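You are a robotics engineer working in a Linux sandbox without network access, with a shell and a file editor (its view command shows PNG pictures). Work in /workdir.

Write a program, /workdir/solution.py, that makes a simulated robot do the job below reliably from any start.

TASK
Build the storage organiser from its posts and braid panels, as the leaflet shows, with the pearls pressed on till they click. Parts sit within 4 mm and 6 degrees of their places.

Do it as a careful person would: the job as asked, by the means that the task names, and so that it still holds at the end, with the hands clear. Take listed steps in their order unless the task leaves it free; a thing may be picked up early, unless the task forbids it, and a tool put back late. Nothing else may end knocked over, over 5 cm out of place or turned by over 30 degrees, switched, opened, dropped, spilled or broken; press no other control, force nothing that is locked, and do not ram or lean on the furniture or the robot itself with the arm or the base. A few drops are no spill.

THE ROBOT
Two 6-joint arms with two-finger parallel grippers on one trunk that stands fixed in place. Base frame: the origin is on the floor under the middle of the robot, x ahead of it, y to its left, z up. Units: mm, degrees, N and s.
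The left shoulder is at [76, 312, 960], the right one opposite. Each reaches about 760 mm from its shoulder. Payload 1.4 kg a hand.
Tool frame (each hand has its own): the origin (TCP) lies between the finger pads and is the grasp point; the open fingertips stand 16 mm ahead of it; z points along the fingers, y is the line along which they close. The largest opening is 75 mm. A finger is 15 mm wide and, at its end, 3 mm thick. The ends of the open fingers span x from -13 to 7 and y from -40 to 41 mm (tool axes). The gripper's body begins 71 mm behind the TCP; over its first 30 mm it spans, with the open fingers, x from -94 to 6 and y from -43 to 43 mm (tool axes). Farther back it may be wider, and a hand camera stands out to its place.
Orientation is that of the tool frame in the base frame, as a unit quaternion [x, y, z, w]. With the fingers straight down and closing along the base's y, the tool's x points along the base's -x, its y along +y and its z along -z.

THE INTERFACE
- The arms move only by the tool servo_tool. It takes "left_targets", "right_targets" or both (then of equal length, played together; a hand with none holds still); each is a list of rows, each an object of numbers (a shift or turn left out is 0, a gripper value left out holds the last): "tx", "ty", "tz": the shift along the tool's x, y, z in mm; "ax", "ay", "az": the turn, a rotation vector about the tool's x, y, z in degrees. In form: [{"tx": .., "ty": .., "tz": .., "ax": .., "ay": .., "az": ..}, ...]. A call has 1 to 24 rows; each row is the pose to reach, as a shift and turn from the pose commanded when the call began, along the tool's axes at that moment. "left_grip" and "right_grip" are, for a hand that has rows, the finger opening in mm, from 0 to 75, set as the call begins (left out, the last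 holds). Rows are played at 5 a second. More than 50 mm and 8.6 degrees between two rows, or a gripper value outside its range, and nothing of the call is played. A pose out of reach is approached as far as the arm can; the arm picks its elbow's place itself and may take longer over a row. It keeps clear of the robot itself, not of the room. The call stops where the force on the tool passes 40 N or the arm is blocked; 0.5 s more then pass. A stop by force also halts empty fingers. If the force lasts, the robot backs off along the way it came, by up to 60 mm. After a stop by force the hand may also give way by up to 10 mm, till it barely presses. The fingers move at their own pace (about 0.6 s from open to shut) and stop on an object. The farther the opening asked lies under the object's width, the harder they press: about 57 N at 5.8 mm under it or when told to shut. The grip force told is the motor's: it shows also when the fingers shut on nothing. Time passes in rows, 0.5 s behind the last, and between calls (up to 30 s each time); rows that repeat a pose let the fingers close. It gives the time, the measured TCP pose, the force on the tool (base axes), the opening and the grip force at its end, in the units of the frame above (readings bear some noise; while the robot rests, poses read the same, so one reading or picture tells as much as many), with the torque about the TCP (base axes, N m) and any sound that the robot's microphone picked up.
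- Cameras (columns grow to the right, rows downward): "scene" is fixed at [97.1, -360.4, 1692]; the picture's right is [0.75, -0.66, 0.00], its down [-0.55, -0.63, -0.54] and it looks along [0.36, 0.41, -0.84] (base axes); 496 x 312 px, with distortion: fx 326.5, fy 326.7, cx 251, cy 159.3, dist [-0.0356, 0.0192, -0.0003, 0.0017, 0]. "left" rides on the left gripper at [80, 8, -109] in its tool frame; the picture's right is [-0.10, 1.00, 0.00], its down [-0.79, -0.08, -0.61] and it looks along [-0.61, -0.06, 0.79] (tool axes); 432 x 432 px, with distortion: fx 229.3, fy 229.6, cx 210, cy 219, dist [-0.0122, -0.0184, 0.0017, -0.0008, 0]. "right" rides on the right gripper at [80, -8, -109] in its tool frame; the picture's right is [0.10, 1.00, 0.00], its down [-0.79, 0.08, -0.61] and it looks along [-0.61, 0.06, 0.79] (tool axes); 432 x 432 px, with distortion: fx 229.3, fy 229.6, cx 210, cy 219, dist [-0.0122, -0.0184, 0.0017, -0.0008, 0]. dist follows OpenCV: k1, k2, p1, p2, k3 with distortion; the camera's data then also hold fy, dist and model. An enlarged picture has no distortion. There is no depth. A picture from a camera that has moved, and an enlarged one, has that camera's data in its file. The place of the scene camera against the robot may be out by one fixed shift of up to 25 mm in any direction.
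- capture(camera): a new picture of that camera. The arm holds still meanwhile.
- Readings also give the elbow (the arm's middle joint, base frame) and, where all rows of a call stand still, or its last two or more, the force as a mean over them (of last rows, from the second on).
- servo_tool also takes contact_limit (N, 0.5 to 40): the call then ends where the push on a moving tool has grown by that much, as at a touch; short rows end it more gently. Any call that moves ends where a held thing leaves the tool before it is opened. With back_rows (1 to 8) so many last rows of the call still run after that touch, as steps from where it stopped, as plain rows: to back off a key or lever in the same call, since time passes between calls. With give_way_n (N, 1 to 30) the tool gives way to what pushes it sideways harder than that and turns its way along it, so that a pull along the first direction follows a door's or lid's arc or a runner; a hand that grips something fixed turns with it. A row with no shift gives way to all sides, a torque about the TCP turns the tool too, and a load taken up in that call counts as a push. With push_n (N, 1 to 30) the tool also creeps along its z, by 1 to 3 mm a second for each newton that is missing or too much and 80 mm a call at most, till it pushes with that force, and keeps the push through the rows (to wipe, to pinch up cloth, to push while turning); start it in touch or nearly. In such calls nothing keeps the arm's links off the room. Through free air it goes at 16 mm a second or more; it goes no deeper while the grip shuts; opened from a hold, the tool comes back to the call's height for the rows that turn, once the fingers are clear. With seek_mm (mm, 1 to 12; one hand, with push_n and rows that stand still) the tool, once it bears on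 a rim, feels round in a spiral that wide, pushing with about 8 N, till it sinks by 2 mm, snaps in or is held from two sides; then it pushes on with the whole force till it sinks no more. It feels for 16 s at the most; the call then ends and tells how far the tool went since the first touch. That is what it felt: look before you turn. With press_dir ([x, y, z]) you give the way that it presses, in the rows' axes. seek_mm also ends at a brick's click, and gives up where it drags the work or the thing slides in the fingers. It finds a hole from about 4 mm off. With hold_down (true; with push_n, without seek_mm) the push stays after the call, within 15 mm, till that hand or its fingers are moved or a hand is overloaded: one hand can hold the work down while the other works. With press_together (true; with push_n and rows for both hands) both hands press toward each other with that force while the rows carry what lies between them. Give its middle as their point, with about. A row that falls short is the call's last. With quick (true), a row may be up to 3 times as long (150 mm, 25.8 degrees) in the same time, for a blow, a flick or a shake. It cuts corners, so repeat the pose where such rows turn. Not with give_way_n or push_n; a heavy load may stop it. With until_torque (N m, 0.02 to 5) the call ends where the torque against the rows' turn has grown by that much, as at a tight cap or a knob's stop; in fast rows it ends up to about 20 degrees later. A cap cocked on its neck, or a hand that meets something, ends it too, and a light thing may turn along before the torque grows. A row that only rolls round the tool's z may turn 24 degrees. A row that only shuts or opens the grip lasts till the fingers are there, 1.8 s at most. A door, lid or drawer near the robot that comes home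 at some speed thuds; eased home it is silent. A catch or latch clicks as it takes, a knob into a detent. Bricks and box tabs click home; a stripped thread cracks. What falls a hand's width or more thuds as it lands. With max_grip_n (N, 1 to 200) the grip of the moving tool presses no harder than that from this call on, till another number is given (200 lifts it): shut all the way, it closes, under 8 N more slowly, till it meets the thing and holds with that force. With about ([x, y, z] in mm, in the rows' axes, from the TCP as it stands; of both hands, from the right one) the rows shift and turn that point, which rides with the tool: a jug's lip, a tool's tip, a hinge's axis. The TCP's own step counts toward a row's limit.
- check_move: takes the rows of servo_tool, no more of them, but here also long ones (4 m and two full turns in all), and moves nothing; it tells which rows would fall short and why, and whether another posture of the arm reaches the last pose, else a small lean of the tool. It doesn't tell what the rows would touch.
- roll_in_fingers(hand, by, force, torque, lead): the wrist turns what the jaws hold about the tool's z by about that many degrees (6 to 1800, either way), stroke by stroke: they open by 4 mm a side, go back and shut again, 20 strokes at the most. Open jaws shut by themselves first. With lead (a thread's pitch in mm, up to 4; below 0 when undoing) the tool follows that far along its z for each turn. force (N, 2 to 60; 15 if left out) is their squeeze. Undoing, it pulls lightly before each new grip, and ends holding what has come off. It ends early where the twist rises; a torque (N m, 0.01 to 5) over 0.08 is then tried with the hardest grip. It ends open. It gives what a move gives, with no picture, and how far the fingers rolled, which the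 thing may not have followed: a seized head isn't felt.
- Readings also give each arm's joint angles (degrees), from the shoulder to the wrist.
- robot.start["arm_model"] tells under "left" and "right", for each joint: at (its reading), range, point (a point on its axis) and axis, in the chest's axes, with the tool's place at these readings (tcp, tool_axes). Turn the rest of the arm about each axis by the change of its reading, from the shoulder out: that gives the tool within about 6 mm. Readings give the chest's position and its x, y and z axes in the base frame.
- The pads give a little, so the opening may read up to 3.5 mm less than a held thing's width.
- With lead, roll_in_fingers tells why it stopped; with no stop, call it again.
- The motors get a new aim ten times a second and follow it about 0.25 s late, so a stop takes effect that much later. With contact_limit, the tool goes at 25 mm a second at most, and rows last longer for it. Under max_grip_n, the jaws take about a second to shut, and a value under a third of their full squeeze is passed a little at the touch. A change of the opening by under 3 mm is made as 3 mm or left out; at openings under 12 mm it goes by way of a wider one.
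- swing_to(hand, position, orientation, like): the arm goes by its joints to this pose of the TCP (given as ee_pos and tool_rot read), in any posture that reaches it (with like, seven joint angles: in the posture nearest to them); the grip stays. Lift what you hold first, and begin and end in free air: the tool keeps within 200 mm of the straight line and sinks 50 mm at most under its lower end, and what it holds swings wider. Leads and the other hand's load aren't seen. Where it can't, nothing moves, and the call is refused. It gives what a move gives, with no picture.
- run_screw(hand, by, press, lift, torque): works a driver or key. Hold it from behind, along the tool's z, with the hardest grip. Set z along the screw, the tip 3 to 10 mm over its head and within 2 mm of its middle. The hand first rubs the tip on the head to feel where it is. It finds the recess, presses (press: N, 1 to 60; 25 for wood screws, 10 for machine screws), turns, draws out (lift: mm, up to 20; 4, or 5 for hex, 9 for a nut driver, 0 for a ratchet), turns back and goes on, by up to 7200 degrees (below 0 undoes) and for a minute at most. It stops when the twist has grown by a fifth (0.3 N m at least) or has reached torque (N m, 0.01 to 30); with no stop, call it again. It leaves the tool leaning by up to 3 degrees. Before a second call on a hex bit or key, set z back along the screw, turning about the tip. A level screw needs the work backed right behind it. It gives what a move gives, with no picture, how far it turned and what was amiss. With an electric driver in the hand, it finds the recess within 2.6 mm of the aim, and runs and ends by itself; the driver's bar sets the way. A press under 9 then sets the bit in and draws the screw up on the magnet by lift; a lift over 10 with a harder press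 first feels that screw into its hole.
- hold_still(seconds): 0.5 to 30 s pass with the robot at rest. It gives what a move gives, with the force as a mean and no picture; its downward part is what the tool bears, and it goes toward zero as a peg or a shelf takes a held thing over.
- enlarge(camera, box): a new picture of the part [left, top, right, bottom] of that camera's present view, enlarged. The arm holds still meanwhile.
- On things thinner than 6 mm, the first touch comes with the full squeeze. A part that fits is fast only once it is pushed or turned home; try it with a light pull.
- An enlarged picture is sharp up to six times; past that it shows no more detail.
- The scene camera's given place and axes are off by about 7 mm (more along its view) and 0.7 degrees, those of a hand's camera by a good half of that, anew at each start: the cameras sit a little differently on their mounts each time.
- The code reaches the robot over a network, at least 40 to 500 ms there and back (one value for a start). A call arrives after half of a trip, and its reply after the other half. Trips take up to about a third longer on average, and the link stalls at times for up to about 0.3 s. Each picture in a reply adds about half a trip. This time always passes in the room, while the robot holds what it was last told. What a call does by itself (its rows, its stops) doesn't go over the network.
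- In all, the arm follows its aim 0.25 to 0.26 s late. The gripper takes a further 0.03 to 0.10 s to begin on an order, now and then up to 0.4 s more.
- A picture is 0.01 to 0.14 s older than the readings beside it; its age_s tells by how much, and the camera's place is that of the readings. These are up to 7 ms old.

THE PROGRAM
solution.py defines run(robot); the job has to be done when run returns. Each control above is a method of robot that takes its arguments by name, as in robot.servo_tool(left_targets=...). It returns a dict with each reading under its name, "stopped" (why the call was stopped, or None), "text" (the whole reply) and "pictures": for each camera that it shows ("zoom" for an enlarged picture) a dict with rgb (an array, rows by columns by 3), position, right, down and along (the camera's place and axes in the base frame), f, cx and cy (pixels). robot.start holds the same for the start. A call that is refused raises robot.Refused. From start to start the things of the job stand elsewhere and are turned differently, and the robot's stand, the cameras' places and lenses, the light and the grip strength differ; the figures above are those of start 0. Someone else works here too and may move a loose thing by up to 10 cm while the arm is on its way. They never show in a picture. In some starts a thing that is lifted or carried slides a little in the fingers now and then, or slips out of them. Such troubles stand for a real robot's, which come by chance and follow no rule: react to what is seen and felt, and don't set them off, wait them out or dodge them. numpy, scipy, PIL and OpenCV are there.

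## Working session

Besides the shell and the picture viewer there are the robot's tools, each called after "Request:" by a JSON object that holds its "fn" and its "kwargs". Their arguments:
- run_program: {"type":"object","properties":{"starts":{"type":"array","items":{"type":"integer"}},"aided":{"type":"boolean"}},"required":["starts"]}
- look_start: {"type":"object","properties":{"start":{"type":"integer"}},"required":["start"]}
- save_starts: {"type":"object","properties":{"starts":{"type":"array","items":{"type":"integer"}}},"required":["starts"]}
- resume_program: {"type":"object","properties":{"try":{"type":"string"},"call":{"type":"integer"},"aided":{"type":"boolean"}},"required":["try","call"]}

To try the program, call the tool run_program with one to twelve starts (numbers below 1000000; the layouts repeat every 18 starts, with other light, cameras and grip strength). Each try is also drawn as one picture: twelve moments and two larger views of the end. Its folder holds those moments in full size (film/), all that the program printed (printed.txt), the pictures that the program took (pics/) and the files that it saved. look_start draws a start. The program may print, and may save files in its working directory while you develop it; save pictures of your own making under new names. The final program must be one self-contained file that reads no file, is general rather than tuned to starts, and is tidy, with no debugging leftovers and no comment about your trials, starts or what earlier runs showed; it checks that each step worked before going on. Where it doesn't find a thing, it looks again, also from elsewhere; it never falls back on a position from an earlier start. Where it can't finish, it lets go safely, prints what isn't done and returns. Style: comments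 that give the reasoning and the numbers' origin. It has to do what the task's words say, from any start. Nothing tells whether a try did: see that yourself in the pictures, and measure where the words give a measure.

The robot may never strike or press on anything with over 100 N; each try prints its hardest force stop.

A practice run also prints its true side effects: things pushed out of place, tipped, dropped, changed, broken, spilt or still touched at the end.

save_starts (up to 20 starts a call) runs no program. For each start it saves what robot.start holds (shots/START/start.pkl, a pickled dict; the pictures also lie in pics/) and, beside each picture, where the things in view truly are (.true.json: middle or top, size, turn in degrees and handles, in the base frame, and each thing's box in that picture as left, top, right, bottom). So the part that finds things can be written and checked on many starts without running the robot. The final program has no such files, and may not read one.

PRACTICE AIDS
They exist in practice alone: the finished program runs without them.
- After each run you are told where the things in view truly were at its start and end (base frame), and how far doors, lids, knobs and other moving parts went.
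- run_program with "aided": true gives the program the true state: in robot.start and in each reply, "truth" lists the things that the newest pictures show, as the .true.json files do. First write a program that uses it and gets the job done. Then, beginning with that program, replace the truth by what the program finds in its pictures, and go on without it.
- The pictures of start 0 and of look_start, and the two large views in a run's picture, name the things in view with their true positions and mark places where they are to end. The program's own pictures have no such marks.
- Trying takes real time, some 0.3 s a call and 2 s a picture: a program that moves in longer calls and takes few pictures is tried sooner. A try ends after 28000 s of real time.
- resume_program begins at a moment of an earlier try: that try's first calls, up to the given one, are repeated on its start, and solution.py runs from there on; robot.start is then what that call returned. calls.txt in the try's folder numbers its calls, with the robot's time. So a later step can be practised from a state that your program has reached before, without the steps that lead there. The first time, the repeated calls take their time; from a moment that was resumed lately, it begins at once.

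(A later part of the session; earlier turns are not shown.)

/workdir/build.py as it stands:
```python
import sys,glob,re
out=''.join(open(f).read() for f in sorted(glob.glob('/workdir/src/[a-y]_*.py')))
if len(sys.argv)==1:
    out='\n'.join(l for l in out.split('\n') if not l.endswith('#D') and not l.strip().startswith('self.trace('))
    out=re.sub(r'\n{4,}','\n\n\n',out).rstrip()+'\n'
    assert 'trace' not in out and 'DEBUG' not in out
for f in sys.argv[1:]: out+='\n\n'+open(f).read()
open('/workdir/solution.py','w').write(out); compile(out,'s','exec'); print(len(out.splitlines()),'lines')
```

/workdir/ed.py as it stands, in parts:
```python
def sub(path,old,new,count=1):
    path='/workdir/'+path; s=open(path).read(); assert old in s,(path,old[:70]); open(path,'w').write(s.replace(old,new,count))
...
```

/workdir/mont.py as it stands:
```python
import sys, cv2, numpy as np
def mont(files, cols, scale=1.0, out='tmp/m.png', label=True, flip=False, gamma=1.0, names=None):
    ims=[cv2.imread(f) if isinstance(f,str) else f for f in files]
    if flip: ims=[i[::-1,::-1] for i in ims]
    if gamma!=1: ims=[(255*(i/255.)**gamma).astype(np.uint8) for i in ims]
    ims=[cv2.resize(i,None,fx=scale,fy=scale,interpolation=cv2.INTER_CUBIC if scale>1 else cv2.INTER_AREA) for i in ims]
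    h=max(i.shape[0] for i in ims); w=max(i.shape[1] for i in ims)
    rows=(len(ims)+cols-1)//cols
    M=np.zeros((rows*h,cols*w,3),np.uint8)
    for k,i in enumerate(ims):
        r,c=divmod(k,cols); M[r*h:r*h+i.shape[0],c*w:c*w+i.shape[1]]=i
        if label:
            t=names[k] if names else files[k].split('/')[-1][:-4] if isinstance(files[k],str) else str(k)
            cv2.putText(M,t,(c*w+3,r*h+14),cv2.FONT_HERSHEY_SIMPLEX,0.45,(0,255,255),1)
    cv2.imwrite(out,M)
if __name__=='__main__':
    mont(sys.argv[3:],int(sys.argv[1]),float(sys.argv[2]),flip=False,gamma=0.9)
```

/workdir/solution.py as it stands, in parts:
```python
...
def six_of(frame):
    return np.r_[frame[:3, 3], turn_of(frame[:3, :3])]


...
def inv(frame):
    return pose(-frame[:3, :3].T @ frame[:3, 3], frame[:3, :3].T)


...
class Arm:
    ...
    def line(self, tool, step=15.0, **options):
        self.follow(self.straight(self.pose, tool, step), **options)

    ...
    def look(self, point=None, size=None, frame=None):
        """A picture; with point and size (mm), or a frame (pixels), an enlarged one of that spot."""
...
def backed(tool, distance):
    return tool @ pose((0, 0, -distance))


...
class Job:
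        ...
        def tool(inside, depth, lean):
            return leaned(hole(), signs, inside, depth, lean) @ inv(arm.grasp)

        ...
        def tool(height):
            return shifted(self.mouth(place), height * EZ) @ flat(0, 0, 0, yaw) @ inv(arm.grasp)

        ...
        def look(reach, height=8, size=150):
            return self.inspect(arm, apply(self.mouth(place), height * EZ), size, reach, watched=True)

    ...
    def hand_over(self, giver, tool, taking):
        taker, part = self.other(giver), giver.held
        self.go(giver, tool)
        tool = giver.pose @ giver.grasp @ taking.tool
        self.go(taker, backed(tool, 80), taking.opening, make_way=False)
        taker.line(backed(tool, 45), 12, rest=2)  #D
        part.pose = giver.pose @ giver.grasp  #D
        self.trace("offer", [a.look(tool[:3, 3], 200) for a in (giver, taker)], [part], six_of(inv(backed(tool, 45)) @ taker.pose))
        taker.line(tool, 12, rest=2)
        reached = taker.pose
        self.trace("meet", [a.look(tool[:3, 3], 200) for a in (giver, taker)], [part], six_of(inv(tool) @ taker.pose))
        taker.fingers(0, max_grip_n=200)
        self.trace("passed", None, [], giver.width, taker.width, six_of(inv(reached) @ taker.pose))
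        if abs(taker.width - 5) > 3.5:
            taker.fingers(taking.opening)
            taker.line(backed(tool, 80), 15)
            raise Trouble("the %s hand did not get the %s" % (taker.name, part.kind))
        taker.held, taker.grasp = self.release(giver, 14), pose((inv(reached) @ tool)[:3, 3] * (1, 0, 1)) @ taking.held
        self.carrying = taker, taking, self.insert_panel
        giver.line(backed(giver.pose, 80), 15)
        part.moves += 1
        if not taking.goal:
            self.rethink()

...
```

```bash
cd /workdir && cat src/d_kin.py src/e_arm.py
```

```text
# ---------------------------------------------------------------- the arms' geometry
# side is +1 for the left arm and -1 for the right. The six moving joints' axes, points and
# ranges are those of robot.start["arm_model"], turned to the posture REST.

REST = np.array([0.0, 0, 90, 0, 90, 0])
RANGE = np.array([[-148, 173], [-88, 118], [2, 175], [-88, 88], [2, 178], [-118, 118]], float)
WRIST_STOP = 79.5      # whatever its reading, the wrist's first joint truly bends no farther than about 80 degrees
JOINT_POINTS = np.array([(60, 0, 960), (80, 0, 960), (80, 0, 1224), (325, 0, 1284),
                         (399, 0, 1284), (399, 0, 1284)], float)
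UPPER_ARM, FOREARM, ELBOW_BEND = 264.0, np.hypot(245, 60), np.arctan2(60, 245)
WRIST_LINK, TOOL_LENGTH, TOOL_OFFSET = 74.0, 166.3, 44.0
WRIST = np.array([-TOOL_OFFSET, 0, -TOOL_LENGTH - WRIST_LINK])     # its first joint, in the tool's frame


def chain(side, joints):
    """The tool's pose, and each joint's axis and point."""
    frame, axes, points = np.eye(4), [], []
    for axis, point, angle in zip((-side * EZ, EY, EY, EY, side * EZ, -side * EX),
                                  JOINT_POINTS + 300 * side * EY, joints - REST):
        axes.append(frame[:3, :3] @ axis)
        points.append(apply(frame, point))
        rot = turn(axis * angle)
        frame = frame @ pose(point - rot @ point, rot)
    tool = pose((399 + TOOL_LENGTH, 300 * side, 1284 - TOOL_OFFSET), turn((0, 90, 0)))
    return frame @ tool, np.array(axes), np.array(points)


def joints_for(side, tool):
    """The elbow-up posture for a pose; out of reach, the elbow comes out straight."""
    rot = tool[:3, :3]
    wrist = tool[:3, 3] - TOOL_LENGTH * rot[:, 2] - TOOL_OFFSET * rot[:, 0] - (60, 300 * side, 960)
    swing = np.arctan2(wrist[1], wrist[0])
    local = turn((0, 0, -np.degrees(swing))) @ rot
    pitch = np.arctan2(-local[2, 2], local[0, 2])
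    sway = np.arcsin(np.clip(local[1, 2], -1, 1))
    across = (turn((0, np.degrees(pitch), 0)) @ turn((0, 0, np.degrees(sway)))).T @ local[:, 0]
    out = np.hypot(*wrist[:2]) - 20 - WRIST_LINK * np.cos(pitch)
    up = wrist[2] + WRIST_LINK * np.sin(pitch)
    cosine = (out ** 2 + up ** 2 - UPPER_ARM ** 2 - FOREARM ** 2) / (2 * UPPER_ARM * FOREARM)
    bend = np.arccos(np.clip(cosine, -1, 1))
    shoulder = np.arctan2(out, up) - np.arctan2(FOREARM * np.sin(bend), UPPER_ARM + FOREARM * np.cos(bend))
    elbow = bend + ELBOW_BEND
    return np.degrees([-side * swing, shoulder, elbow, pitch + np.pi / 2 - shoulder - elbow,
                       np.pi / 2 + side * sway, -side * np.arctan2(across[1], -across[2])])


def trunk_gap(joints):
    """How far the hand is ahead of the robot's trunk; check_move finds its front at x = 172 at most."""
    tool = chain(1, joints)[0]
    return (hand_points(75) @ tool[0, :3]).min() + tool[0, 3] - 176


def motor_points(side, tool):
    """The motor of the wrist's second joint stands out by 92 mm, square to the hand and away from the shoulder."""
    wrist = apply(tool, (-TOOL_OFFSET, 0, -TOOL_LENGTH))
    axis = unit(np.cross(tool[:3, 2], np.cross(EZ, wrist - (60, 300 * side, 0))))
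    rim = circle(wrist, axis, 33, 8)[:, :3]
    return np.vstack([rim + out * axis for out in (45, 68, 92)])


def camera_mount(side):
    """Where the hand's camera is meant to sit, in the tool's frame."""
    axes = [[-0.0974 * side, -0.787, -0.6092], [0.9952, -0.077 * side, -0.0597 * side], [0, -0.6122, 0.7907]]
    return pose((80.1, 7.8 * side, -109.6), Rotation.from_matrix(axes).as_matrix())


def hand_shape(opening):
    """The fingers and the gripper's body as the hand's own camera sees them."""
    solids, segments = [box(-94, 8, -62, 62, -130, -64)], []
    for sign in (-1, 1):
        def at(x, y, z):
            return x, sign * (opening / 2 + y), z
        solids.append(Solid([at(x, y, z) for x, z, thick in
                             [(6.5, 15, 2), (-8, 15, 2), (-46, -42, 2), (8, -54, 22), (8, -72, 23), (-60, -72, 23)]
                             for y in (0, thick)]))
        segments += [(at(-11.7, 0, 10), at(-38.1, 0, -30), -sign), (at(7, 1.9, 11), at(7, 5.6, -10), sign),
                     (at(7, 7.1, -16), at(7.5, 19.9, -48), sign)] + [(at(5.8, 0.2, 14), at(5.8, 1.4, 14), sign)] * 2
    shape = Shape(solids, [], 0)
    shape.outline = Shape([], segments, 2.5)
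    return shape


@functools.lru_cache(64)
def hand_points(opening):
    """Points on the fingers, the gripper's body, the wrist, and the camera with its rod."""
    # A finger's back runs at 45 degrees from its tip to the body; it is thinnest there.
    finger = [(x, opening / 2 + y, z)
              for z, thick in [(16, 2.5), (7, 3), (-3, 4.5), (-14, 7), (-26, 11), (-38, 16), (-50, 21), (-66, 23)]
              for x in np.linspace(z - 24, 7, 4 - z // 12) for y in (0, thick if x > z - 16 else 3)]
    body = [(x, y, -71) for x in np.linspace(-94, 6, 7) for y in np.linspace(-43, 43, 6)]
    wrist = [circle(np.array([-TOOL_OFFSET, 0, z]), EZ, 36, 10)[:, :3] for z in (-105, -135, -165, -195)]
    rod = [(x, 0, -120) for x in range(0, 80, 12)]
    camera = [(x, y, z) for x, z in [(72, -115), (80, -109), (88, -103), (94, -111), (100, -119)]
              for y in (-19, -9, 0, 9, 19)]
    return np.vstack([finger, np.array(finger) * (1, -1, 1), body, *wrist, rod, camera])


# The fingers, the body with the wrist, and the camera, as things for the other hand to keep clear of.
HAND_BOXES = [Shape([solid], [], 0) for solid in (box(-60, 8, -50, 50, -64, 16), box(-94, 8, -62, 62, -260, -64),
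                                                  box(8, 100, -20, 20, -130, -100))]


def arms_gap(joints, other_joints, side):
    """About how far apart the two arms are, fingers aside; the robot stops them at some 35 mm of this measure."""
    def balls(side, joints):
        tool, _, points = chain(side, joints)
        links = np.vstack([np.linspace(a, b, 6) for a, b in zip(points[1:4], points[2:5])])
        hand = np.r_[apply(tool, hand_points(75)[hand_points(75)[:, 2] < -70]), motor_points(side, tool)]
        return np.r_[links, hand], np.r_[np.full(len(links), 45), np.zeros(len(hand))]
    (centres, radii), (other_centres, other_radii) = balls(side, joints), balls(-side, other_joints)
    return (cdist(centres, other_centres) - radii[:, None] - other_radii).min()


class ArmErrors:
    """What lies between an arm's readings and its true pose: six joint offsets, a shift and lean
    of its root, a small pose error of the hand and a sag of the three pitch joints."""

    SIGMA = np.array([1.2, 2.5, 3, 4, 1.5, 3, 12, 8, 6, 0.6, 0.6, 0.2, 1, 1, 1, 0.3, 0.3, 0.3, 0.8, 0.8, 0.8])

    def __init__(self, side, values):
        self.side, self.values = side, values
        root = pose((60, 300 * side, 960))
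        self.root, self.hand = root @ pose6(values[6:12]) @ inv(root), pose6(values[12:18])

    def offsets(self, joints):
        links = np.sin(np.radians(np.cumsum(joints[1:4]))) * (UPPER_ARM, FOREARM, 120)
        levers = np.cumsum(links[::-1])[::-1] / 300
        return self.values[:6] + np.r_[0, self.values[18:] * levers, 0, 0]

    def true(self, joints):
        return self.root @ chain(self.side, joints + self.offsets(joints))[0] @ self.hand

    def joints(self, tool):
        """The readings at which the tool truly stands at this pose."""
        joints = joints_for(self.side, inv(self.root) @ tool @ inv(self.hand))
        return joints - self.offsets(joints - self.values[:6])


class Calibration:
    """Learns both arms' errors, and each drilled plate's x, y and yaw, from pictures of the plates."""

    def __init__(self):
        self.errors = {side: ArmErrors(side, np.zeros(len(ArmErrors.SIGMA))) for side in (1, -1)}
        self.mount = {side: camera_mount(side) for side in (1, -1)}
        self.plates, self.sightings = {}, []

    def place(self, picture):
        """Gives a picture the best known pose of its camera."""
        picture.mount = self.mount[picture.side]
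        picture.joints = joints_for(picture.side, picture.read @ inv(camera_mount(picture.side)))
        picture.hand.pose = self.errors[picture.side].true(picture.joints)
        return picture

    def add(self, picture, plate, information):
        """Notes where a picture shows a plate; information is the fit's, in the plate's axes."""
        self.plates.setdefault(plate.shape, np.array([*plate.pose[:2, 3], yaw_of(plate.pose)]))
        spread = np.linalg.inv(information + 1e-4 * np.eye(6)) + np.diag([0.5] * 3 + [0.1] * 3) ** 2
        self.sightings.append((picture.side, picture.joints, inv(picture.camera) @ plate.pose, plate.shape,
                               np.linalg.cholesky(np.linalg.inv(spread)).T))

    def plate(self, shape):
        x, y, yaw = self.plates[shape]
        return flat(x, y, BOARD_Z + shape.height, yaw)

    def solve(self, passes=1):
        shapes, count = list(self.plates), len(ArmErrors.SIGMA)
        sigma = np.r_[ArmErrors.SIGMA, ArmErrors.SIGMA, np.full(3 * len(shapes), 1e4)]
        values = np.concatenate([self.errors[1].values, self.errors[-1].values, *self.plates.values()])
        for _ in range(passes):
            matrix, gradient = np.diag(sigma ** -2), values / sigma ** 2
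            for side, joints, seen, shape, weight in self.sightings:
                used = np.r_[np.arange(count) + (count if side < 0 else 0),
                             2 * count + 3 * shapes.index(shape) + np.arange(3)]
                read = chain(side, joints)[0][:3, 3]

                def miss(part):
                    tool = ArmErrors(side, part[:count]).true(joints)
                    plate = flat(*part[count:-1], BOARD_Z + shape.height, part[-1])
                    # The readings are right to some millimetres, which pins the frame itself.
                    return np.r_[weight @ six_of(inv(tool @ self.mount[side] @ seen) @ plate),
                                 (tool[:3, 3] - read) / 20]

                now = miss(values[used])
                slope = np.array([miss(values[used] + 0.02 * d) - now for d in np.eye(len(used))]).T / 0.02
                trust = 1 / max(1.0, np.linalg.norm(now) / 5)
                matrix[np.ix_(used, used)] += trust * slope.T @ slope
                gradient[used] += trust * slope.T @ now
            values = values - np.linalg.solve(matrix, gradient)
        self.errors = {1: ArmErrors(1, values[:count]), -1: ArmErrors(-1, values[count:2 * count])}
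        self.plates = dict(zip(shapes, values[2 * count:].reshape(-1, 3)))

    def find_mount(self, pictures):
        """The fingers alone stay put in the median of a camera's pictures, and show where it sits."""
        median = copy.copy(pictures[0])
        median.rgb = np.float32(np.median([p.rgb for p in pictures], 0))
        median.hand, median.mount = Body(Shape([], [], 0), np.eye(4)), camera_mount(median.side)
        fingers, axes = Body(pictures[0].hand.shape.outline, np.eye(4)), median.mount[:3, :3].T
        search([median], fingers, [pose(axes[2] * depth) for depth in (-6, 0, 6)], grid(9, 1, *axes[:2]), 1)
        fit = Fit([median]).tie(fingers, [3, 3, 3, 0.25, 0.25, 0.25], np.eye(4), axes=median.mount).solve()
        self.mount[median.side] = inv(fingers.pose) @ median.mount
        return fit.support[fingers][0]


# ---------------------------------------------------------------- moving
# The joints stick and slip, in jumps of up to half a degree, so small corrections do not work.
# A pose is reached well only by a run-up that turns every joint the same way each time.

RUN_UP = np.array([0.7, -1.5, -1.2, 2.5, 2.5, 2.5])      # degrees; raises the hand by about 20 mm
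RUN_UP_LAG = np.array([-0.07, 0.25, 0.13, -0.68, -0.36, -0.5])    # command minus reading after it
FRICTION = np.array([0.08, 0.3, 0.2, 0.55, 0.42, 0.5])   # degrees that a turning joint trails by
STIFFNESS = np.array([430.0, 430, 300, 10, 10, 10])      # N m per radian, from pressing on the table
WRIST_ONLY = np.array([0, 0, 0, 1, 1, 1])


class Trouble(Exception):
    """A step did not work; the job looks round again and goes on from what it finds."""


class Arm:
    """One arm with its hand and camera. Poses that come in and go out are true poses."""

    def __init__(self, robot, calibration, side):
        self.robot, self.calibration, self.side = robot, calibration, side
        self.name = "left" if side > 0 else "right"
        self.lens = [robot.start["pictures"][self.name][key] for key in ("f", "cx", "cy")]
        self.shoulder = JOINT_POINTS[0] + 300 * side * EY
        self.lag, self.heard = RUN_UP_LAG.copy(), ""
        self.held = self.grasp = None        # the part in the fingers, and its pose in the tool's frame
        self.failed_at = []                  # poses of the tool at which steps have failed
        self.note(robot.start)
        self.command, self.in_step = self.joints, False
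        self.home = pose((330, 400 * side, 995), tool_axes(0, 14))     # before its shoulder, out of the way

    def note(self, reply):
        self.reply = reply
        rot = Rotation.from_quat(reply[self.name + "_tool_rot"]).as_matrix()
        self.joints = joints_for(self.side, pose(reply[self.name + "_ee_pos"], rot))
        self.width = reply[self.name + "_width"]
        self.force = np.array(reply[self.name + "_ft_force"])
        self.heard += str(reply.get("heard") or "")

    @property
    def pose(self):
        return self.pose_at(self.joints)

    def pose_at(self, joints):
        return self.calibration.errors[self.side].true(joints)

    def joints_at(self, tool):
        return self.calibration.errors[self.side].joints(tool)

    def joint_room(self, joints):
        """Degrees left to the nearest limit; so count a nearly straight elbow, a locked wrist and the trunk."""
        room = np.minimum(joints - RANGE[:, 0], RANGE[:, 1] - joints)
        room[3] = min(room[3], WRIST_STOP - abs(joints[3] + self.calibration.errors[self.side].values[3]))
        room = min(room.min(), 3 * room.min(), (joints[2] - 26) / 2, room[4] - 8)
        return min(room, trunk_gap(joints) / 2) if room > -4 else room

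    def room(self, tool):
        return self.joint_room(self.joints_at(tool))

    def outline(self, tool, points):
        """Points that ride with the tool, and the wrist's motor, in the room."""
        return np.r_[apply(tool, points), motor_points(self.side, tool)]

    def row(self, start, end):
        return six_of(inv(chain(self.side, start)[0]) @ chain(self.side, end)[0])

    def cut(self, start, end):
        """A move of the joints in steps as short as the servo asks for."""
        for count in itertools.count(1):
            leg = np.linspace(start, end, count + 1)
            if all(np.linalg.norm(row[:3]) < 44 and np.linalg.norm(row[3:]) < 7.5 for row in map(self.row, leg, leg[1:])):
                return list(leg[1:])

    def play(self, commands, grip=None, **options):
        """Plays joint commands as rows of the servo."""
        path = [joints for start, end in zip([self.command, *commands], commands) for joints in self.cut(start, end)]
        if grip is not None:
            options[self.name + "_grip"] = float(grip)
        while path:
            # Far from a call's start, a small turn would show as a large step between two rows.
            rows = list(itertools.takewhile(lambda row: np.linalg.norm(row[3:]) < 80,
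                                            (self.row(self.command, joints) for joints in path[:24])))
            targets = [dict(zip(("tx", "ty", "tz", "ax", "ay", "az"), row.tolist())) for row in rows]
            self.note(self.robot.servo_tool(**{self.name + "_targets": targets}, **options))
            self.command, path = path[len(rows) - 1], path[len(rows):]
            if self.reply["stopped"] or "out of reach" in self.reply["text"]:
                self.command, self.in_step = self.joints, False
                raise Trouble("the %s arm did not get there: %s" % (self.name, self.reply["stopped"] or "out of reach"))

    def swing(self, joints):
        """A move in free air. Unlike rows it is absolute, so the command is known again after it."""
        read = chain(self.side, joints)[0]
        self.note(self.robot.swing_to(hand=self.name, position=read[:3, 3].tolist(),
                                      orientation=Rotation.from_matrix(read[:3, :3]).as_quat().tolist()))
        self.command, self.in_step = joints, not self.reply["stopped"]

    def follow(self, path, rest=0, **options):
        """Goes through joint readings; each command leads by the joint's friction."""
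        if min(map(self.joint_room, path)) < min(-4, self.joint_room(self.joints) - 1):
            raise Trouble("the way is out of the %s arm's reach" % self.name)
        steps = np.diff([self.joints, *path], axis=0)
        commands = [joints + FRICTION * np.clip(step / 0.1, -1, 1) for joints, step in zip(path, steps)]
        self.play(commands + commands[-1:] * rest, **options)

    def straight(self, start, end, step):
        change = turn_of(end[:3, :3] @ start[:3, :3].T)
        count = int(max(np.linalg.norm(end[:3, 3] - start[:3, 3]) / step, np.linalg.norm(change) / 5)) + 1
        return [self.joints_at(pose(start[:3, 3] + t * (end[:3, 3] - start[:3, 3]), turn(t * change) @ start[:3, :3]))
                for t in np.linspace(0, 1, count + 1)[1:]]

    def line(self, tool, step=15.0, **options):
        self.follow(self.straight(self.pose, tool, step), **options)

    def confirm(self, tool):
        """The wrist is so soft that it gives way to an obstacle long before the robot stops."""
        if np.linalg.norm(self.pose[:3, 3] - tool[:3, 3]) > 13:
            raise Trouble("something holds the %s hand back" % self.name)

    def fingers(self, opening, **options):
        self.play([self.command] * 5, grip=opening, **options)

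    def relax(self):
        """Takes the strain off the wrist, so that the hand stays put when it lets go."""
        self.play([np.where(WRIST_ONLY, self.joints, self.command)] * 2)

    def slopes(self, point):
        """How a point of the room that rides with the tool moves, in mm per degree of each joint."""
        tool, axes, points = chain(self.side, self.joints)
        back = self.pose @ inv(tool)
        return np.radians(np.cross(axes @ back[:3, :3].T, point - apply(back, points))).T

    def bias(self, point, force):
        """What to add to the joints' commands for the tool to push with force (N) at a point."""
        return np.degrees(np.degrees(self.slopes(point)).T @ force / 1000 / STIFFNESS)

    def dip(self, point, depth):
        """The turn of the shoulder that lowers a point. While it alone turns, nothing else slips."""
        return np.eye(6)[1] * depth / -self.slopes(point)[2, 1]

    def misses(self, contact, points):
        """How far points of the tool would land from their places at contact after a dip."""
        now, goal = apply(self.pose, points), apply(contact, points)
        landing = self.joints + self.dip(now[0], now[0, 2] - goal[0, 2])
        return apply(self.pose_at(landing), points) - goal

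    def poise(self, contact, points, gap, within):
        """Stops gap over contact, such that a dip takes the points there within so many mm."""
        for tried in range(7):
            goal = self.joints_at(contact) - self.dip(apply(contact, points[0]), gap)
            self.play([goal + self.lag + RUN_UP * share for share in (1, 1, 1, 0.67, 0.33, 0, 0)])
            self.lag = 0.5 * self.lag + 0.5 * np.clip(self.command - self.joints, -1.5, 1.5)
            miss = np.abs(self.misses(contact, points)[:, :2]).max()
            if miss < within * (1 + 0.15 * tried):
                break
        return miss

    def look(self, point=None, size=None, frame=None):
        """A picture; with point and size (mm), or a frame (pixels), an enlarged one of that spot."""
        if point is not None:
            focal, *centre = self.lens
            x, y, z = apply(inv(self.pose @ self.calibration.mount[self.side]), point)
            half = int(np.clip(focal * size / 2 / z * (1 + (x * x + y * y) / z ** 2 / 2), 36, 215))
            u, v = np.clip(centre + focal * np.array([x, y]) / z, half, 431 - half)
            frame = [int(u) - half, int(v) - half, int(u) + half, int(v) + half]
        if frame:
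            raw = self.robot.enlarge(camera=self.name, box=frame)["pictures"]["zoom"]
        else:
            raw = self.robot.capture(camera=self.name)["pictures"][self.name]
        picture = Picture(raw)
        picture.side, picture.hand = self.side, Body(hand_shape(self.width), np.eye(4))
        return self.calibration.place(picture)
```

```bash
cd /workdir && cat src/f_plan.py; cat exp/main.py
```

```text
# ---------------------------------------------------------------- planning

APPROACH = 42.0      # the hand stops this high over a grasp and looks
SLACK = 6.0          # a plan that is not cheaper by this much is not worth looking for


class Obstacles:
    """The bounding boxes of some bodies, over the table."""

    def __init__(self, bodies):
        self.frames = np.array([inv(b.pose @ pose(b.shape.centre)) for b in bodies])
        self.halves = np.array([b.shape.half for b in bodies])

    def distances(self, points):
        local = points @ self.frames[:, :3, :3].transpose(0, 2, 1) + self.frames[:, None, :3, 3]
        out = np.abs(local) - self.halves[:, None]
        return (np.linalg.norm(np.maximum(out, 0), axis=2) + np.minimum(out.max(2), 0)).min(0)

    def clearance(self, points):
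        return min(self.distances(points).min(), points[:, 2].min() - TABLE_Z)

    def hand_gap(self, arm, tools, opening):
        """The least gap round a hand at these poses; its fingertips may come 5 mm nearer the table."""
        points = hand_points(opening)
        return min(self.clearance(arm.outline(tool, points + 5 * tool[2, :3] * (points[:, 2:] > 0))) for tool in tools)


def backed(tool, distance):
    return tool @ pose((0, 0, -distance))


def short_of(tool):
    """Where a hand stops to look on its way to a grasp."""
    return backed(tool, APPROACH / max(0.6, -tool[2, 2]))


def raised(arm, tool, height):
    """The pose that much higher, drawn toward the shoulder where the arm would not reach it."""
    inward, best = unit((arm.shoulder - tool[:3, 3]) * (1, 1, 0)), (-np.inf, None)
    for pull in np.linspace(0, 1.5 * height, 16):
        higher = shifted(tool, height * EZ + pull * inward)
        best = max(best, (arm.room(higher), higher), key=lambda entry: entry[0])
        if best[0] > 0:
            break
    return best[1]


def route(arm, goal, obstacles, points):
    """Up, across by the joints and down again, as low as leaves room; returns the three legs."""
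    start, best = arm.pose, (-np.inf, None)

    def clearance(path):
        return min([obstacles.clearance(arm.outline(arm.pose_at(joints), points)) - 500 * (arm.joint_room(joints) < -4)
                    for joints in path], default=99)

    def round_trunk(joints):
        # Leaning the upper arm forward leaves the hand's axes, and so the wrist, as they are.
        leaning = [joints + degrees * np.array([0, 1, -1, 0, 0, 0]) for degrees in range(25)]
        return next((joints for joints in leaning if trunk_gap(joints) > 0), joints)

    ends = [[arm.straight(tool, raised(arm, tool, h), 20) if h else [] for h in (0, 30, 60, 100, 150)]
            for tool in (start, goal)]
    # A leg is blamed only for coming closer to things than its end has to be.
    needed = [min(clearance([arm.joints_at(tool)]) - 2, 15) for tool in (start, goal)]
    spare = [[clearance(leg) - need for leg in legs] for legs, need in zip(ends, needed)]
    for i, j in sorted(itertools.product(range(5), repeat=2), key=sum):
        up, down = [arm.joints] + ends[0][i], [arm.joints_at(goal)] + ends[1][j]
        shift = np.linalg.norm(arm.pose_at(up[-1])[:3, 3] - arm.pose_at(down[-1])[:3, 3])
        count = int(max(shift / 30, np.abs(down[-1] - up[-1]).max() / 5)) + 3
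        across = [up[-1] + (down[-1] - up[-1]) * (1 - np.cos(t)) / 2 for t in np.linspace(0, np.pi, count)]
        margin = min(spare[0][i], spare[1][j])
        if margin > best[0]:
            across[:-1] = map(round_trunk, across[:-1])
            margin = min(margin, clearance(across) - min(25, 4 + shift / 8))
        if margin > best[0]:
            best = (margin, (up[1:], across[1:], down[-2::-1]))
        if margin >= 0:
            break
    return best[1]


def is_upright(part):
    return lean_of(part.pose) < 30


def is_fallen(part):
    return part.shape in FLAT and not part.stand


class Grasp:
    """A way to take a part: the tool's pose, and the part's pose in the tool's frame once it is held.

    hold is a pose at the point to take: the hand comes from its z and closes along its y. Where the
    ground is near, sink tells how far the fingertips pass that point. A part turns to suit the
    fingers, so where the reach is short they may come in askew.
    """

    def __init__(self, frame, hold, width, sink, tilt, skew, side, cost):
        if sink:
            hold = hold @ pose((12 * np.cos(np.radians(tilt)) + 8 * np.sin(np.radians(abs(tilt))) - sink) * EZ)
        self.tool, square_on = (backed(hold @ pose(rot=axes), 4 * bool(sink))
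                                for axes in (tool_axes(skew, tilt, side), tool_axes(0, tilt)))
        self.held, self.width, self.cost = inv(square_on) @ frame, width, cost
        self.skew = abs(skew) + 2 * abs(side)
        self.opening = self.goal = self.goal_tool = None


def face_holds(frame, shape, quarters):
    """Holds of a flat part by its faces, from the edges that lie so many quarter turns from its top."""
    for quarter, yaw, y, depth in itertools.product(quarters, (90, -90), (0, -12, 12, -22, 22), (14, 7)):
        edge = frame @ pose(shape.centre, turn((90 * quarter, 0, 0)))
        # A panel is the same upside down.
        yield (edge @ pose(-shape.centre) if shape is PANEL and quarter == 2 else frame,
               edge @ flat(0, y, shape.half[2 - quarter % 2] - depth, yaw), 6, 0, abs(y) / 4 + 14 - depth)


def edge_holds(frame, shape):
    """Holds from a face: a panel by its top and foot, the divider by the bar over its slot or across its handle."""
    holds = ([(y, PANEL_HEIGHT / 2, 90, PANEL_HEIGHT) for y in (0, -22, 22)] if shape is PANEL else
             [(y, DIVIDER_HEIGHT - 5, 90, 10) for y in (0, -8, 8)] + [(0, HANDLE_Z, 0, HANDLE_WIDTH)])
    for face, (y, z, yaw, width), half_turn, sink in itertools.product((90, -90), holds, (0, 180), (9, PANEL_THICK + 1.5)):
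        yield frame, frame @ pose((0, y, z), turn((0, face, 0))) @ flat(0, 0, 0, yaw + half_turn), width, sink, 19 - sink


def grasps(part):
    """The ways to take a part, the plainest first."""
    frame, upright = part.pose, is_upright(part)
    along = np.degrees(np.arctan2(frame[1, 2], frame[0, 2]))

    def from_above(z, yaw, width, cost):
        # Under a lying part's axis, 8 mm leave the fingertips 3 mm over the ground.
        return frame, flat(*apply(frame, z * EZ), yaw), width, 0 if upright else 8, cost

    tilts, skews, sides = range(-10 if upright else -35, 56 if upright else 46, 5), (0,), (0,)
    if part.shape in FLAT:
        holds = list(face_holds(frame, part.shape, (0,) if part.stand else range(4)))
        holds += [] if part.stand else edge_holds(frame, part.shape)
        if part.shape is DIVIDER:
            # Across its handle it can be taken by a hand that leans toward its face, and so from farther off.
            holds += [(frame, frame @ flat(0, 0, HANDLE_Z, yaw), HANDLE_WIDTH, 0, 12) for yaw in (0, 180)]
        tilts, skews, sides = range(-31, 54, 7), (0, 8, 16, 24), (0, 7, -7)
    elif part.shape is PEARL and upright:
        holds = [from_above(21, yaw, 23, 0) for yaw in range(0, 360, 20)]
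    elif part.shape is PEARL:
        holds = [from_above(16, along + k, 23, 0) for k in (0, 180)] + [from_above(15, along + k, 30, 12) for k in (90, -90)]
        skews = (0, 15)
    elif upright:
        holds = [from_above(z, yaw_of(frame) + k, 22, (z - 46) / 2) for k in (0, 90, 180, 270) for z in (46, 55)]
        skews = (0, 12, 24)
    else:
        holds = [from_above(z, along + k, 22, 0) for k in (0, 180) for z in (50, 33)]
        skews = (0, 12, 24, 34)
    ways = [(*hold, tilt, skew, side, cost + 1.5 * abs(skew) + 4 * abs(side) + abs(tilt - 18) / 3)
            for (*hold, cost), tilt in itertools.product(holds, tilts) if (hold[1][2, :3] @ tool_axes(0, tilt))[2] < -0.35
            for skew, side in itertools.product({sign * skew for skew in skews for sign in (1, -1)}, sides)]
    for way in sorted(ways, key=lambda way: way[-1]):
        grasp = Grasp(*way)
        # Between two edges there is little room to come in askew, and the divider's slot none for a finger's back.
        if not (part.shape in FLAT and grasp.width > 6 and grasp.skew > 8 * (grasp.width < HANDLE_WIDTH)
                or grasp.width == 10 and way[4] < -10):
            yield grasp


def reach_cost(arm, tools, least=0.5):
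    """Points for nearing the arm's limits, and for each time that a step has failed at the first pose."""
    room = np.inf
    for tool in tools:
        room = min(room, arm.room(tool))
        if room < least:
            return np.inf
    failures = sum(np.abs(six_of(inv(failed) @ tools[0])).max() < 16 for failed in arm.failed_at)
    return 2 * max(0, 9 - room) + 5 * max(0, least + 3 - room) + 35 * failures


def gap_cost(gap):
    return np.inf if gap < -3 else 4 * max(0, 8 - gap) + 8 * max(0, 1 - gap)


def choose_goal(arm, grasp, goals, obstacles, limit=np.inf):
    """Gives a grasp its cheapest goal under a limit; returns the cost, which is infinite if there is none.

    goals(grasp) yields, for each way of putting the part down: what the step needs to know, the
    tool's poses on the way, and a cost. Costs are points for whatever makes a move less sure.
    """
    best = np.inf
    for goal, tools, cost in goals(grasp):
        if cost < limit:
            # Seen from close by, a place may turn out to lie some millimetres farther off.
            cost += reach_cost(arm, tools, least=2.5)
        if cost < limit:
            cost += gap_cost(min(obstacles.hand_gap(arm, tools, min(75, grasp.width + 12)),
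                                 obstacles.hand_gap(arm, tools[:1], grasp.width)))
        if cost < limit:
            best = limit = cost
            grasp.goal, grasp.goal_tool = goal, tools[0]
    return best


def plan(arm, part, goals, obstacles):
    """The cheapest grasp that takes part to one of the goals, or None."""
    best, best_cost = None, np.inf
    for grasp in grasps(part):
        if grasp.cost >= best_cost - SLACK:
            break
        approach = [grasp.tool, backed(grasp.tool, 20), short_of(grasp.tool)]
        grasp.cost += reach_cost(arm, [grasp.tool, approach[2], shifted(grasp.tool, 20 * EZ)])
        if grasp.cost >= best_cost - SLACK:
            continue
        for spare in (22, 14):
            opening = min(75, grasp.width + spare + grasp.skew / 2)
            extra = gap_cost(obstacles.hand_gap(arm, approach, opening)) + (22 - spare)
            if spare == 22 or extra < least:
                least, grasp.opening = extra, opening
            if least < 8:
                break
        grasp.cost += least
        if grasp.cost < best_cost:
            grasp.cost += choose_goal(arm, grasp, goals, obstacles, best_cost - grasp.cost)
        if grasp.cost < best_cost:
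            best, best_cost = grasp, grasp.cost
    return best


@functools.lru_cache(2)
def offers(arm):
    """Poses before the trunk at which a hand, pointing toward the other, may offer a part; the roomiest first."""
    tools = [pose((x, y, z), tool_axes(-arm.side * azimuth, tilt) @ turn((0, 0, roll)))
             for x, y, z, azimuth, tilt, roll in itertools.product(
                 (360, 430), (-50, 0, 50), (970, 1030), range(20, 141, 20), range(15, 91, 15), range(0, 360, 20))]
    rooms = np.array([arm.room(tool) for tool in tools])
    return [tools[k] for k in np.argsort(-rooms) if rooms[k] > 8]


def meeting(giver, grasp, taker, taking, obstacles):
    """A pose of the giver at which the taker can get its grasp (given in the part's frame), or None."""
    relative = grasp.held @ taking.tool
    own, other = hand_points(min(75, grasp.width + 14)), hand_points(taking.opening)
    # The hands' points lie about 12 mm apart, so at 16 mm the fingers are surely clear.
    for leaving, coming in ((0, 0), (0, 20), (0, 45), (20, 0), (45, 0)):
        if cdist(own - leaving * EZ, apply(backed(relative, coming), other)).min() < 16:
            return None
    for tool in offers(giver):
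        tools = [tool @ backed(relative, distance) for distance in (0, 80)]
        if (tools[0][1, 2] * giver.side > 0.2 and all(taker.room(t) > 8 for t in tools) and giver.room(backed(tool, 80)) > 3
                and arms_gap(giver.joints_at(tool), taker.joints_at(tools[0]), giver.side) > 48
                and min(obstacles.hand_gap(taker, tools, 75), obstacles.hand_gap(giver, [tool], 75)) > 25):
            return tool
    return None


RESUME=None
LIMIT=1000; MOST_SETBACKS=6
def run(robot):
    job=restore(Counted(robot),RESUME) if RESUME else Job(Counted(robot))
    step=Job.step
    def logged(self):
        if not any(a.held for a in self.arms):
            save(self)
            if COUNT[0]>LIMIT: raise Stuck('limit')
        step(self)
    Job.step=logged
    try: job.build(); save(job); print('done; setbacks',job.setbacks,COUNT[0],round(time.process_time()))
    except Stuck as e: print('STUCK',e,COUNT[0],job.setbacks,len(job.built())); P('STUCK',e)
    if COUNT[0]<=LIMIT: job.withdraw()
    import resource
    P('END',[pl.kind for pl in job.places if not pl.part],resource.getrusage(0).ru_maxrss>>10,'MB')
```

```bash
cd /workdir && cat ed.py && python3 - <<'EOF'
from ed import *
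sub(J,'''        taker.line(backed(tool, 45), 12, rest=2)  #D
        part.pose = giver.pose @ giver.grasp  #D
        self.trace("offer", [a.look(tool[:3, 3], 200) for a in (giver, taker)], [part], six_of(inv(backed(tool, 45)) @ taker.pose))
''','')
sub(J,'''        self.trace("meet", [a.look(tool[:3, 3], 200) for a in (giver, taker)], [part], six_of(inv(tool) @ taker.pose))
''','''        self.trace("meet", None, [], six_of(inv(tool) @ taker.pose))
''')
EOF
python3 build.py && cat > tmp/unused.py <<'EOF'
import ast,collections,re
src=open('/workdir/solution.py').read(); t=ast.parse(src)
loads=collections.Counter(); 
for n in ast.walk(t):
    if isinstance(n,ast.Name) and isinstance(n.ctx,ast.Load): loads[n.id]+=1
    if isinstance(n,ast.Attribute) and isinstance(n.ctx,ast.Load): loads[n.attr]+=1
for n in ast.walk(t):
    if isinstance(n,(ast.FunctionDef,ast.ClassDef)) and not loads[n.name] and not n.name.startswith('__'): print('unused def',n.name)
    if isinstance(n,ast.Attribute) and isinstance(n.ctx,ast.Store) and not loads[n.attr]: print('unused attr',n.attr,n.lineno)
    if isinstance(n,(ast.Import,ast.ImportFrom)):
        for a in n.names:
            if not loads[a.asname or a.name]: print('unused import',a.name)
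for n in t.body:
    if isinstance(n,ast.Assign):
        for x in ast.walk(n):
            if isinstance(x,ast.Name) and isinstance(x.ctx,ast.Store) and not loads[x.id]: print('unused const',x.id)
import builtins
G={x.id for n in t.body if isinstance(n,ast.Assign) for x in ast.walk(n) if isinstance(x,ast.Name)}|{n.name for n in t.body if isinstance(n,(ast.FunctionDef,ast.ClassDef))}|{a.asname or a.name for n in t.body if isinstance(n,(ast.Import,ast.ImportFrom)) for a in n.names}|set(dir(builtins))
def fns(n):
    for c in n.body:
        if isinstance(c,ast.FunctionDef): yield c
        elif isinstance(c,ast.ClassDef): yield from fns(c)
for f in fns(t):
    st={x.id for x in ast.walk(f) if isinstance(x,ast.Name) and isinstance(x.ctx,ast.Store)}|{x.arg for x in ast.walk(f) if isinstance(x,ast.arg)}|{x.name for x in ast.walk(f) if isinstance(x,(ast.FunctionDef,ast.ExceptHandler)) and x is not f}
    ld={x.id for x in ast.walk(f) if isinstance(x,ast.Name) and isinstance(x.ctx,ast.Load)}
    if st-ld-{'_','self',None}: print('unused local',f.name,st-ld-{'_','self',None})
    if ld-st-G: print('UNDEFINED',f.name,ld-st-G)
print('long lines',[(i+1,len(l)) for i,l in enumerate(src.split('\n')) if len(l)>125])
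EOF
python3 tmp/unused.py; cat tmp/fb0.txt tmp/fb1.txt | cut -c1-150
```

```text
def sub(path,old,new,count=1):
    path='/workdir/'+path; s=open(path).read(); assert old in s,(path,old[:70]); open(path,'w').write(s.replace(old,new,count))
def between(path,a,b,new):
    path='/workdir/'+path; s=open(path).read(); i=s.index(a); j=s.index(b,i+1) if b else len(s); open(path,'w').write(s[:i]+new+s[j:])
A,B,C,D,E,F,G,J=['src/'+n+'.py' for n in 'a_geom b_parts c_vision d_kin e_arm f_plan g_find h_job'.split()]
2576 lines
unused def wrap
unused def run
unused local insert_panel {'attempt'}
unused local begin {'cost'}
long lines [(1349, 126), (1468, 127), (1808, 129), (1818, 128), (1959, 134), (2136, 130), (2303, 128), (2306, 126), (2459, 128), (2487, 126)]
32_start0/find115    red p  8s want in ['T'] out [] true [(0.71, 0.0)] false [(0.32, 0.13), (0.33, 0.1)]
32_start1/find144    red p  8s want in ['T'] out [] true [(0.73, 0.0)] false [(0.38, 0.22), (0.32, 0.16)]
32_start1/find118    red p 16s none in [] out [] true [] false [(0.45, 0.24), (0.44, 0.24)]
```

```bash
cd /workdir && grep -l "wrap(" tmp/*.py exp/*.py | head; for n in 1349 1468 1808 1818 1959 2136 2303 2306 2459 2487; do sed -n ${n}p solution.py; done; cat tmp/lib.py | head -30
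```

```text
exp/inject.py
        best = max(best, (fit.support[part][0] - abs(nearer) / 150, fit.support[part], part.pose), key=lambda entry: entry[0])
    anchors = np.array(list(itertools.product(*(np.linspace(a, b, min(13, int((b - a) / 4) + 1)) for a, b in zip(low, high)))))
            eye = 60 * back + 290 * EZ if azimuth is None else (190 - abs(azimuth) / 2) * turn((0, 0, azimuth)) @ back + 245 * EZ
        pictures, by_base = self.views_of(arm, centre, (-55, 0, 55, None)), np.linalg.norm(self.base.pose[:3, 3] - centre) < 190
                shift, score = best_shift(pictures[:3], self.landmarks()[:1 if reach > 50 else None], grid(reach, step), step, others)
                yield (place, yaw), [shifted(tool, height * EZ) for height in (0, 40, POST_HEIGHT + 22)], 40 * places.index(place)
        for (spot, cost), yaw in itertools.product(self.free_spots(self.other(arm) if relay else arm, part), range(0, 360, 20)):
            if things.distances(body).min() < 10 or (np.abs(apply(inv(self.board.pose), body))[:, :2] > BOARD.half[:2]).any():
                  and (not early or 0 < min(BOARD.half[:2] - apply(inv(self.board.pose), part.pose[:3, 3])[:2] * (-1, 1)) < 45)]
            self.begin(self.choose([part for part in self.loose if any(part.kind == place.kind for place in places)], places))cat: tmp/lib.py: No such file or directory
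```

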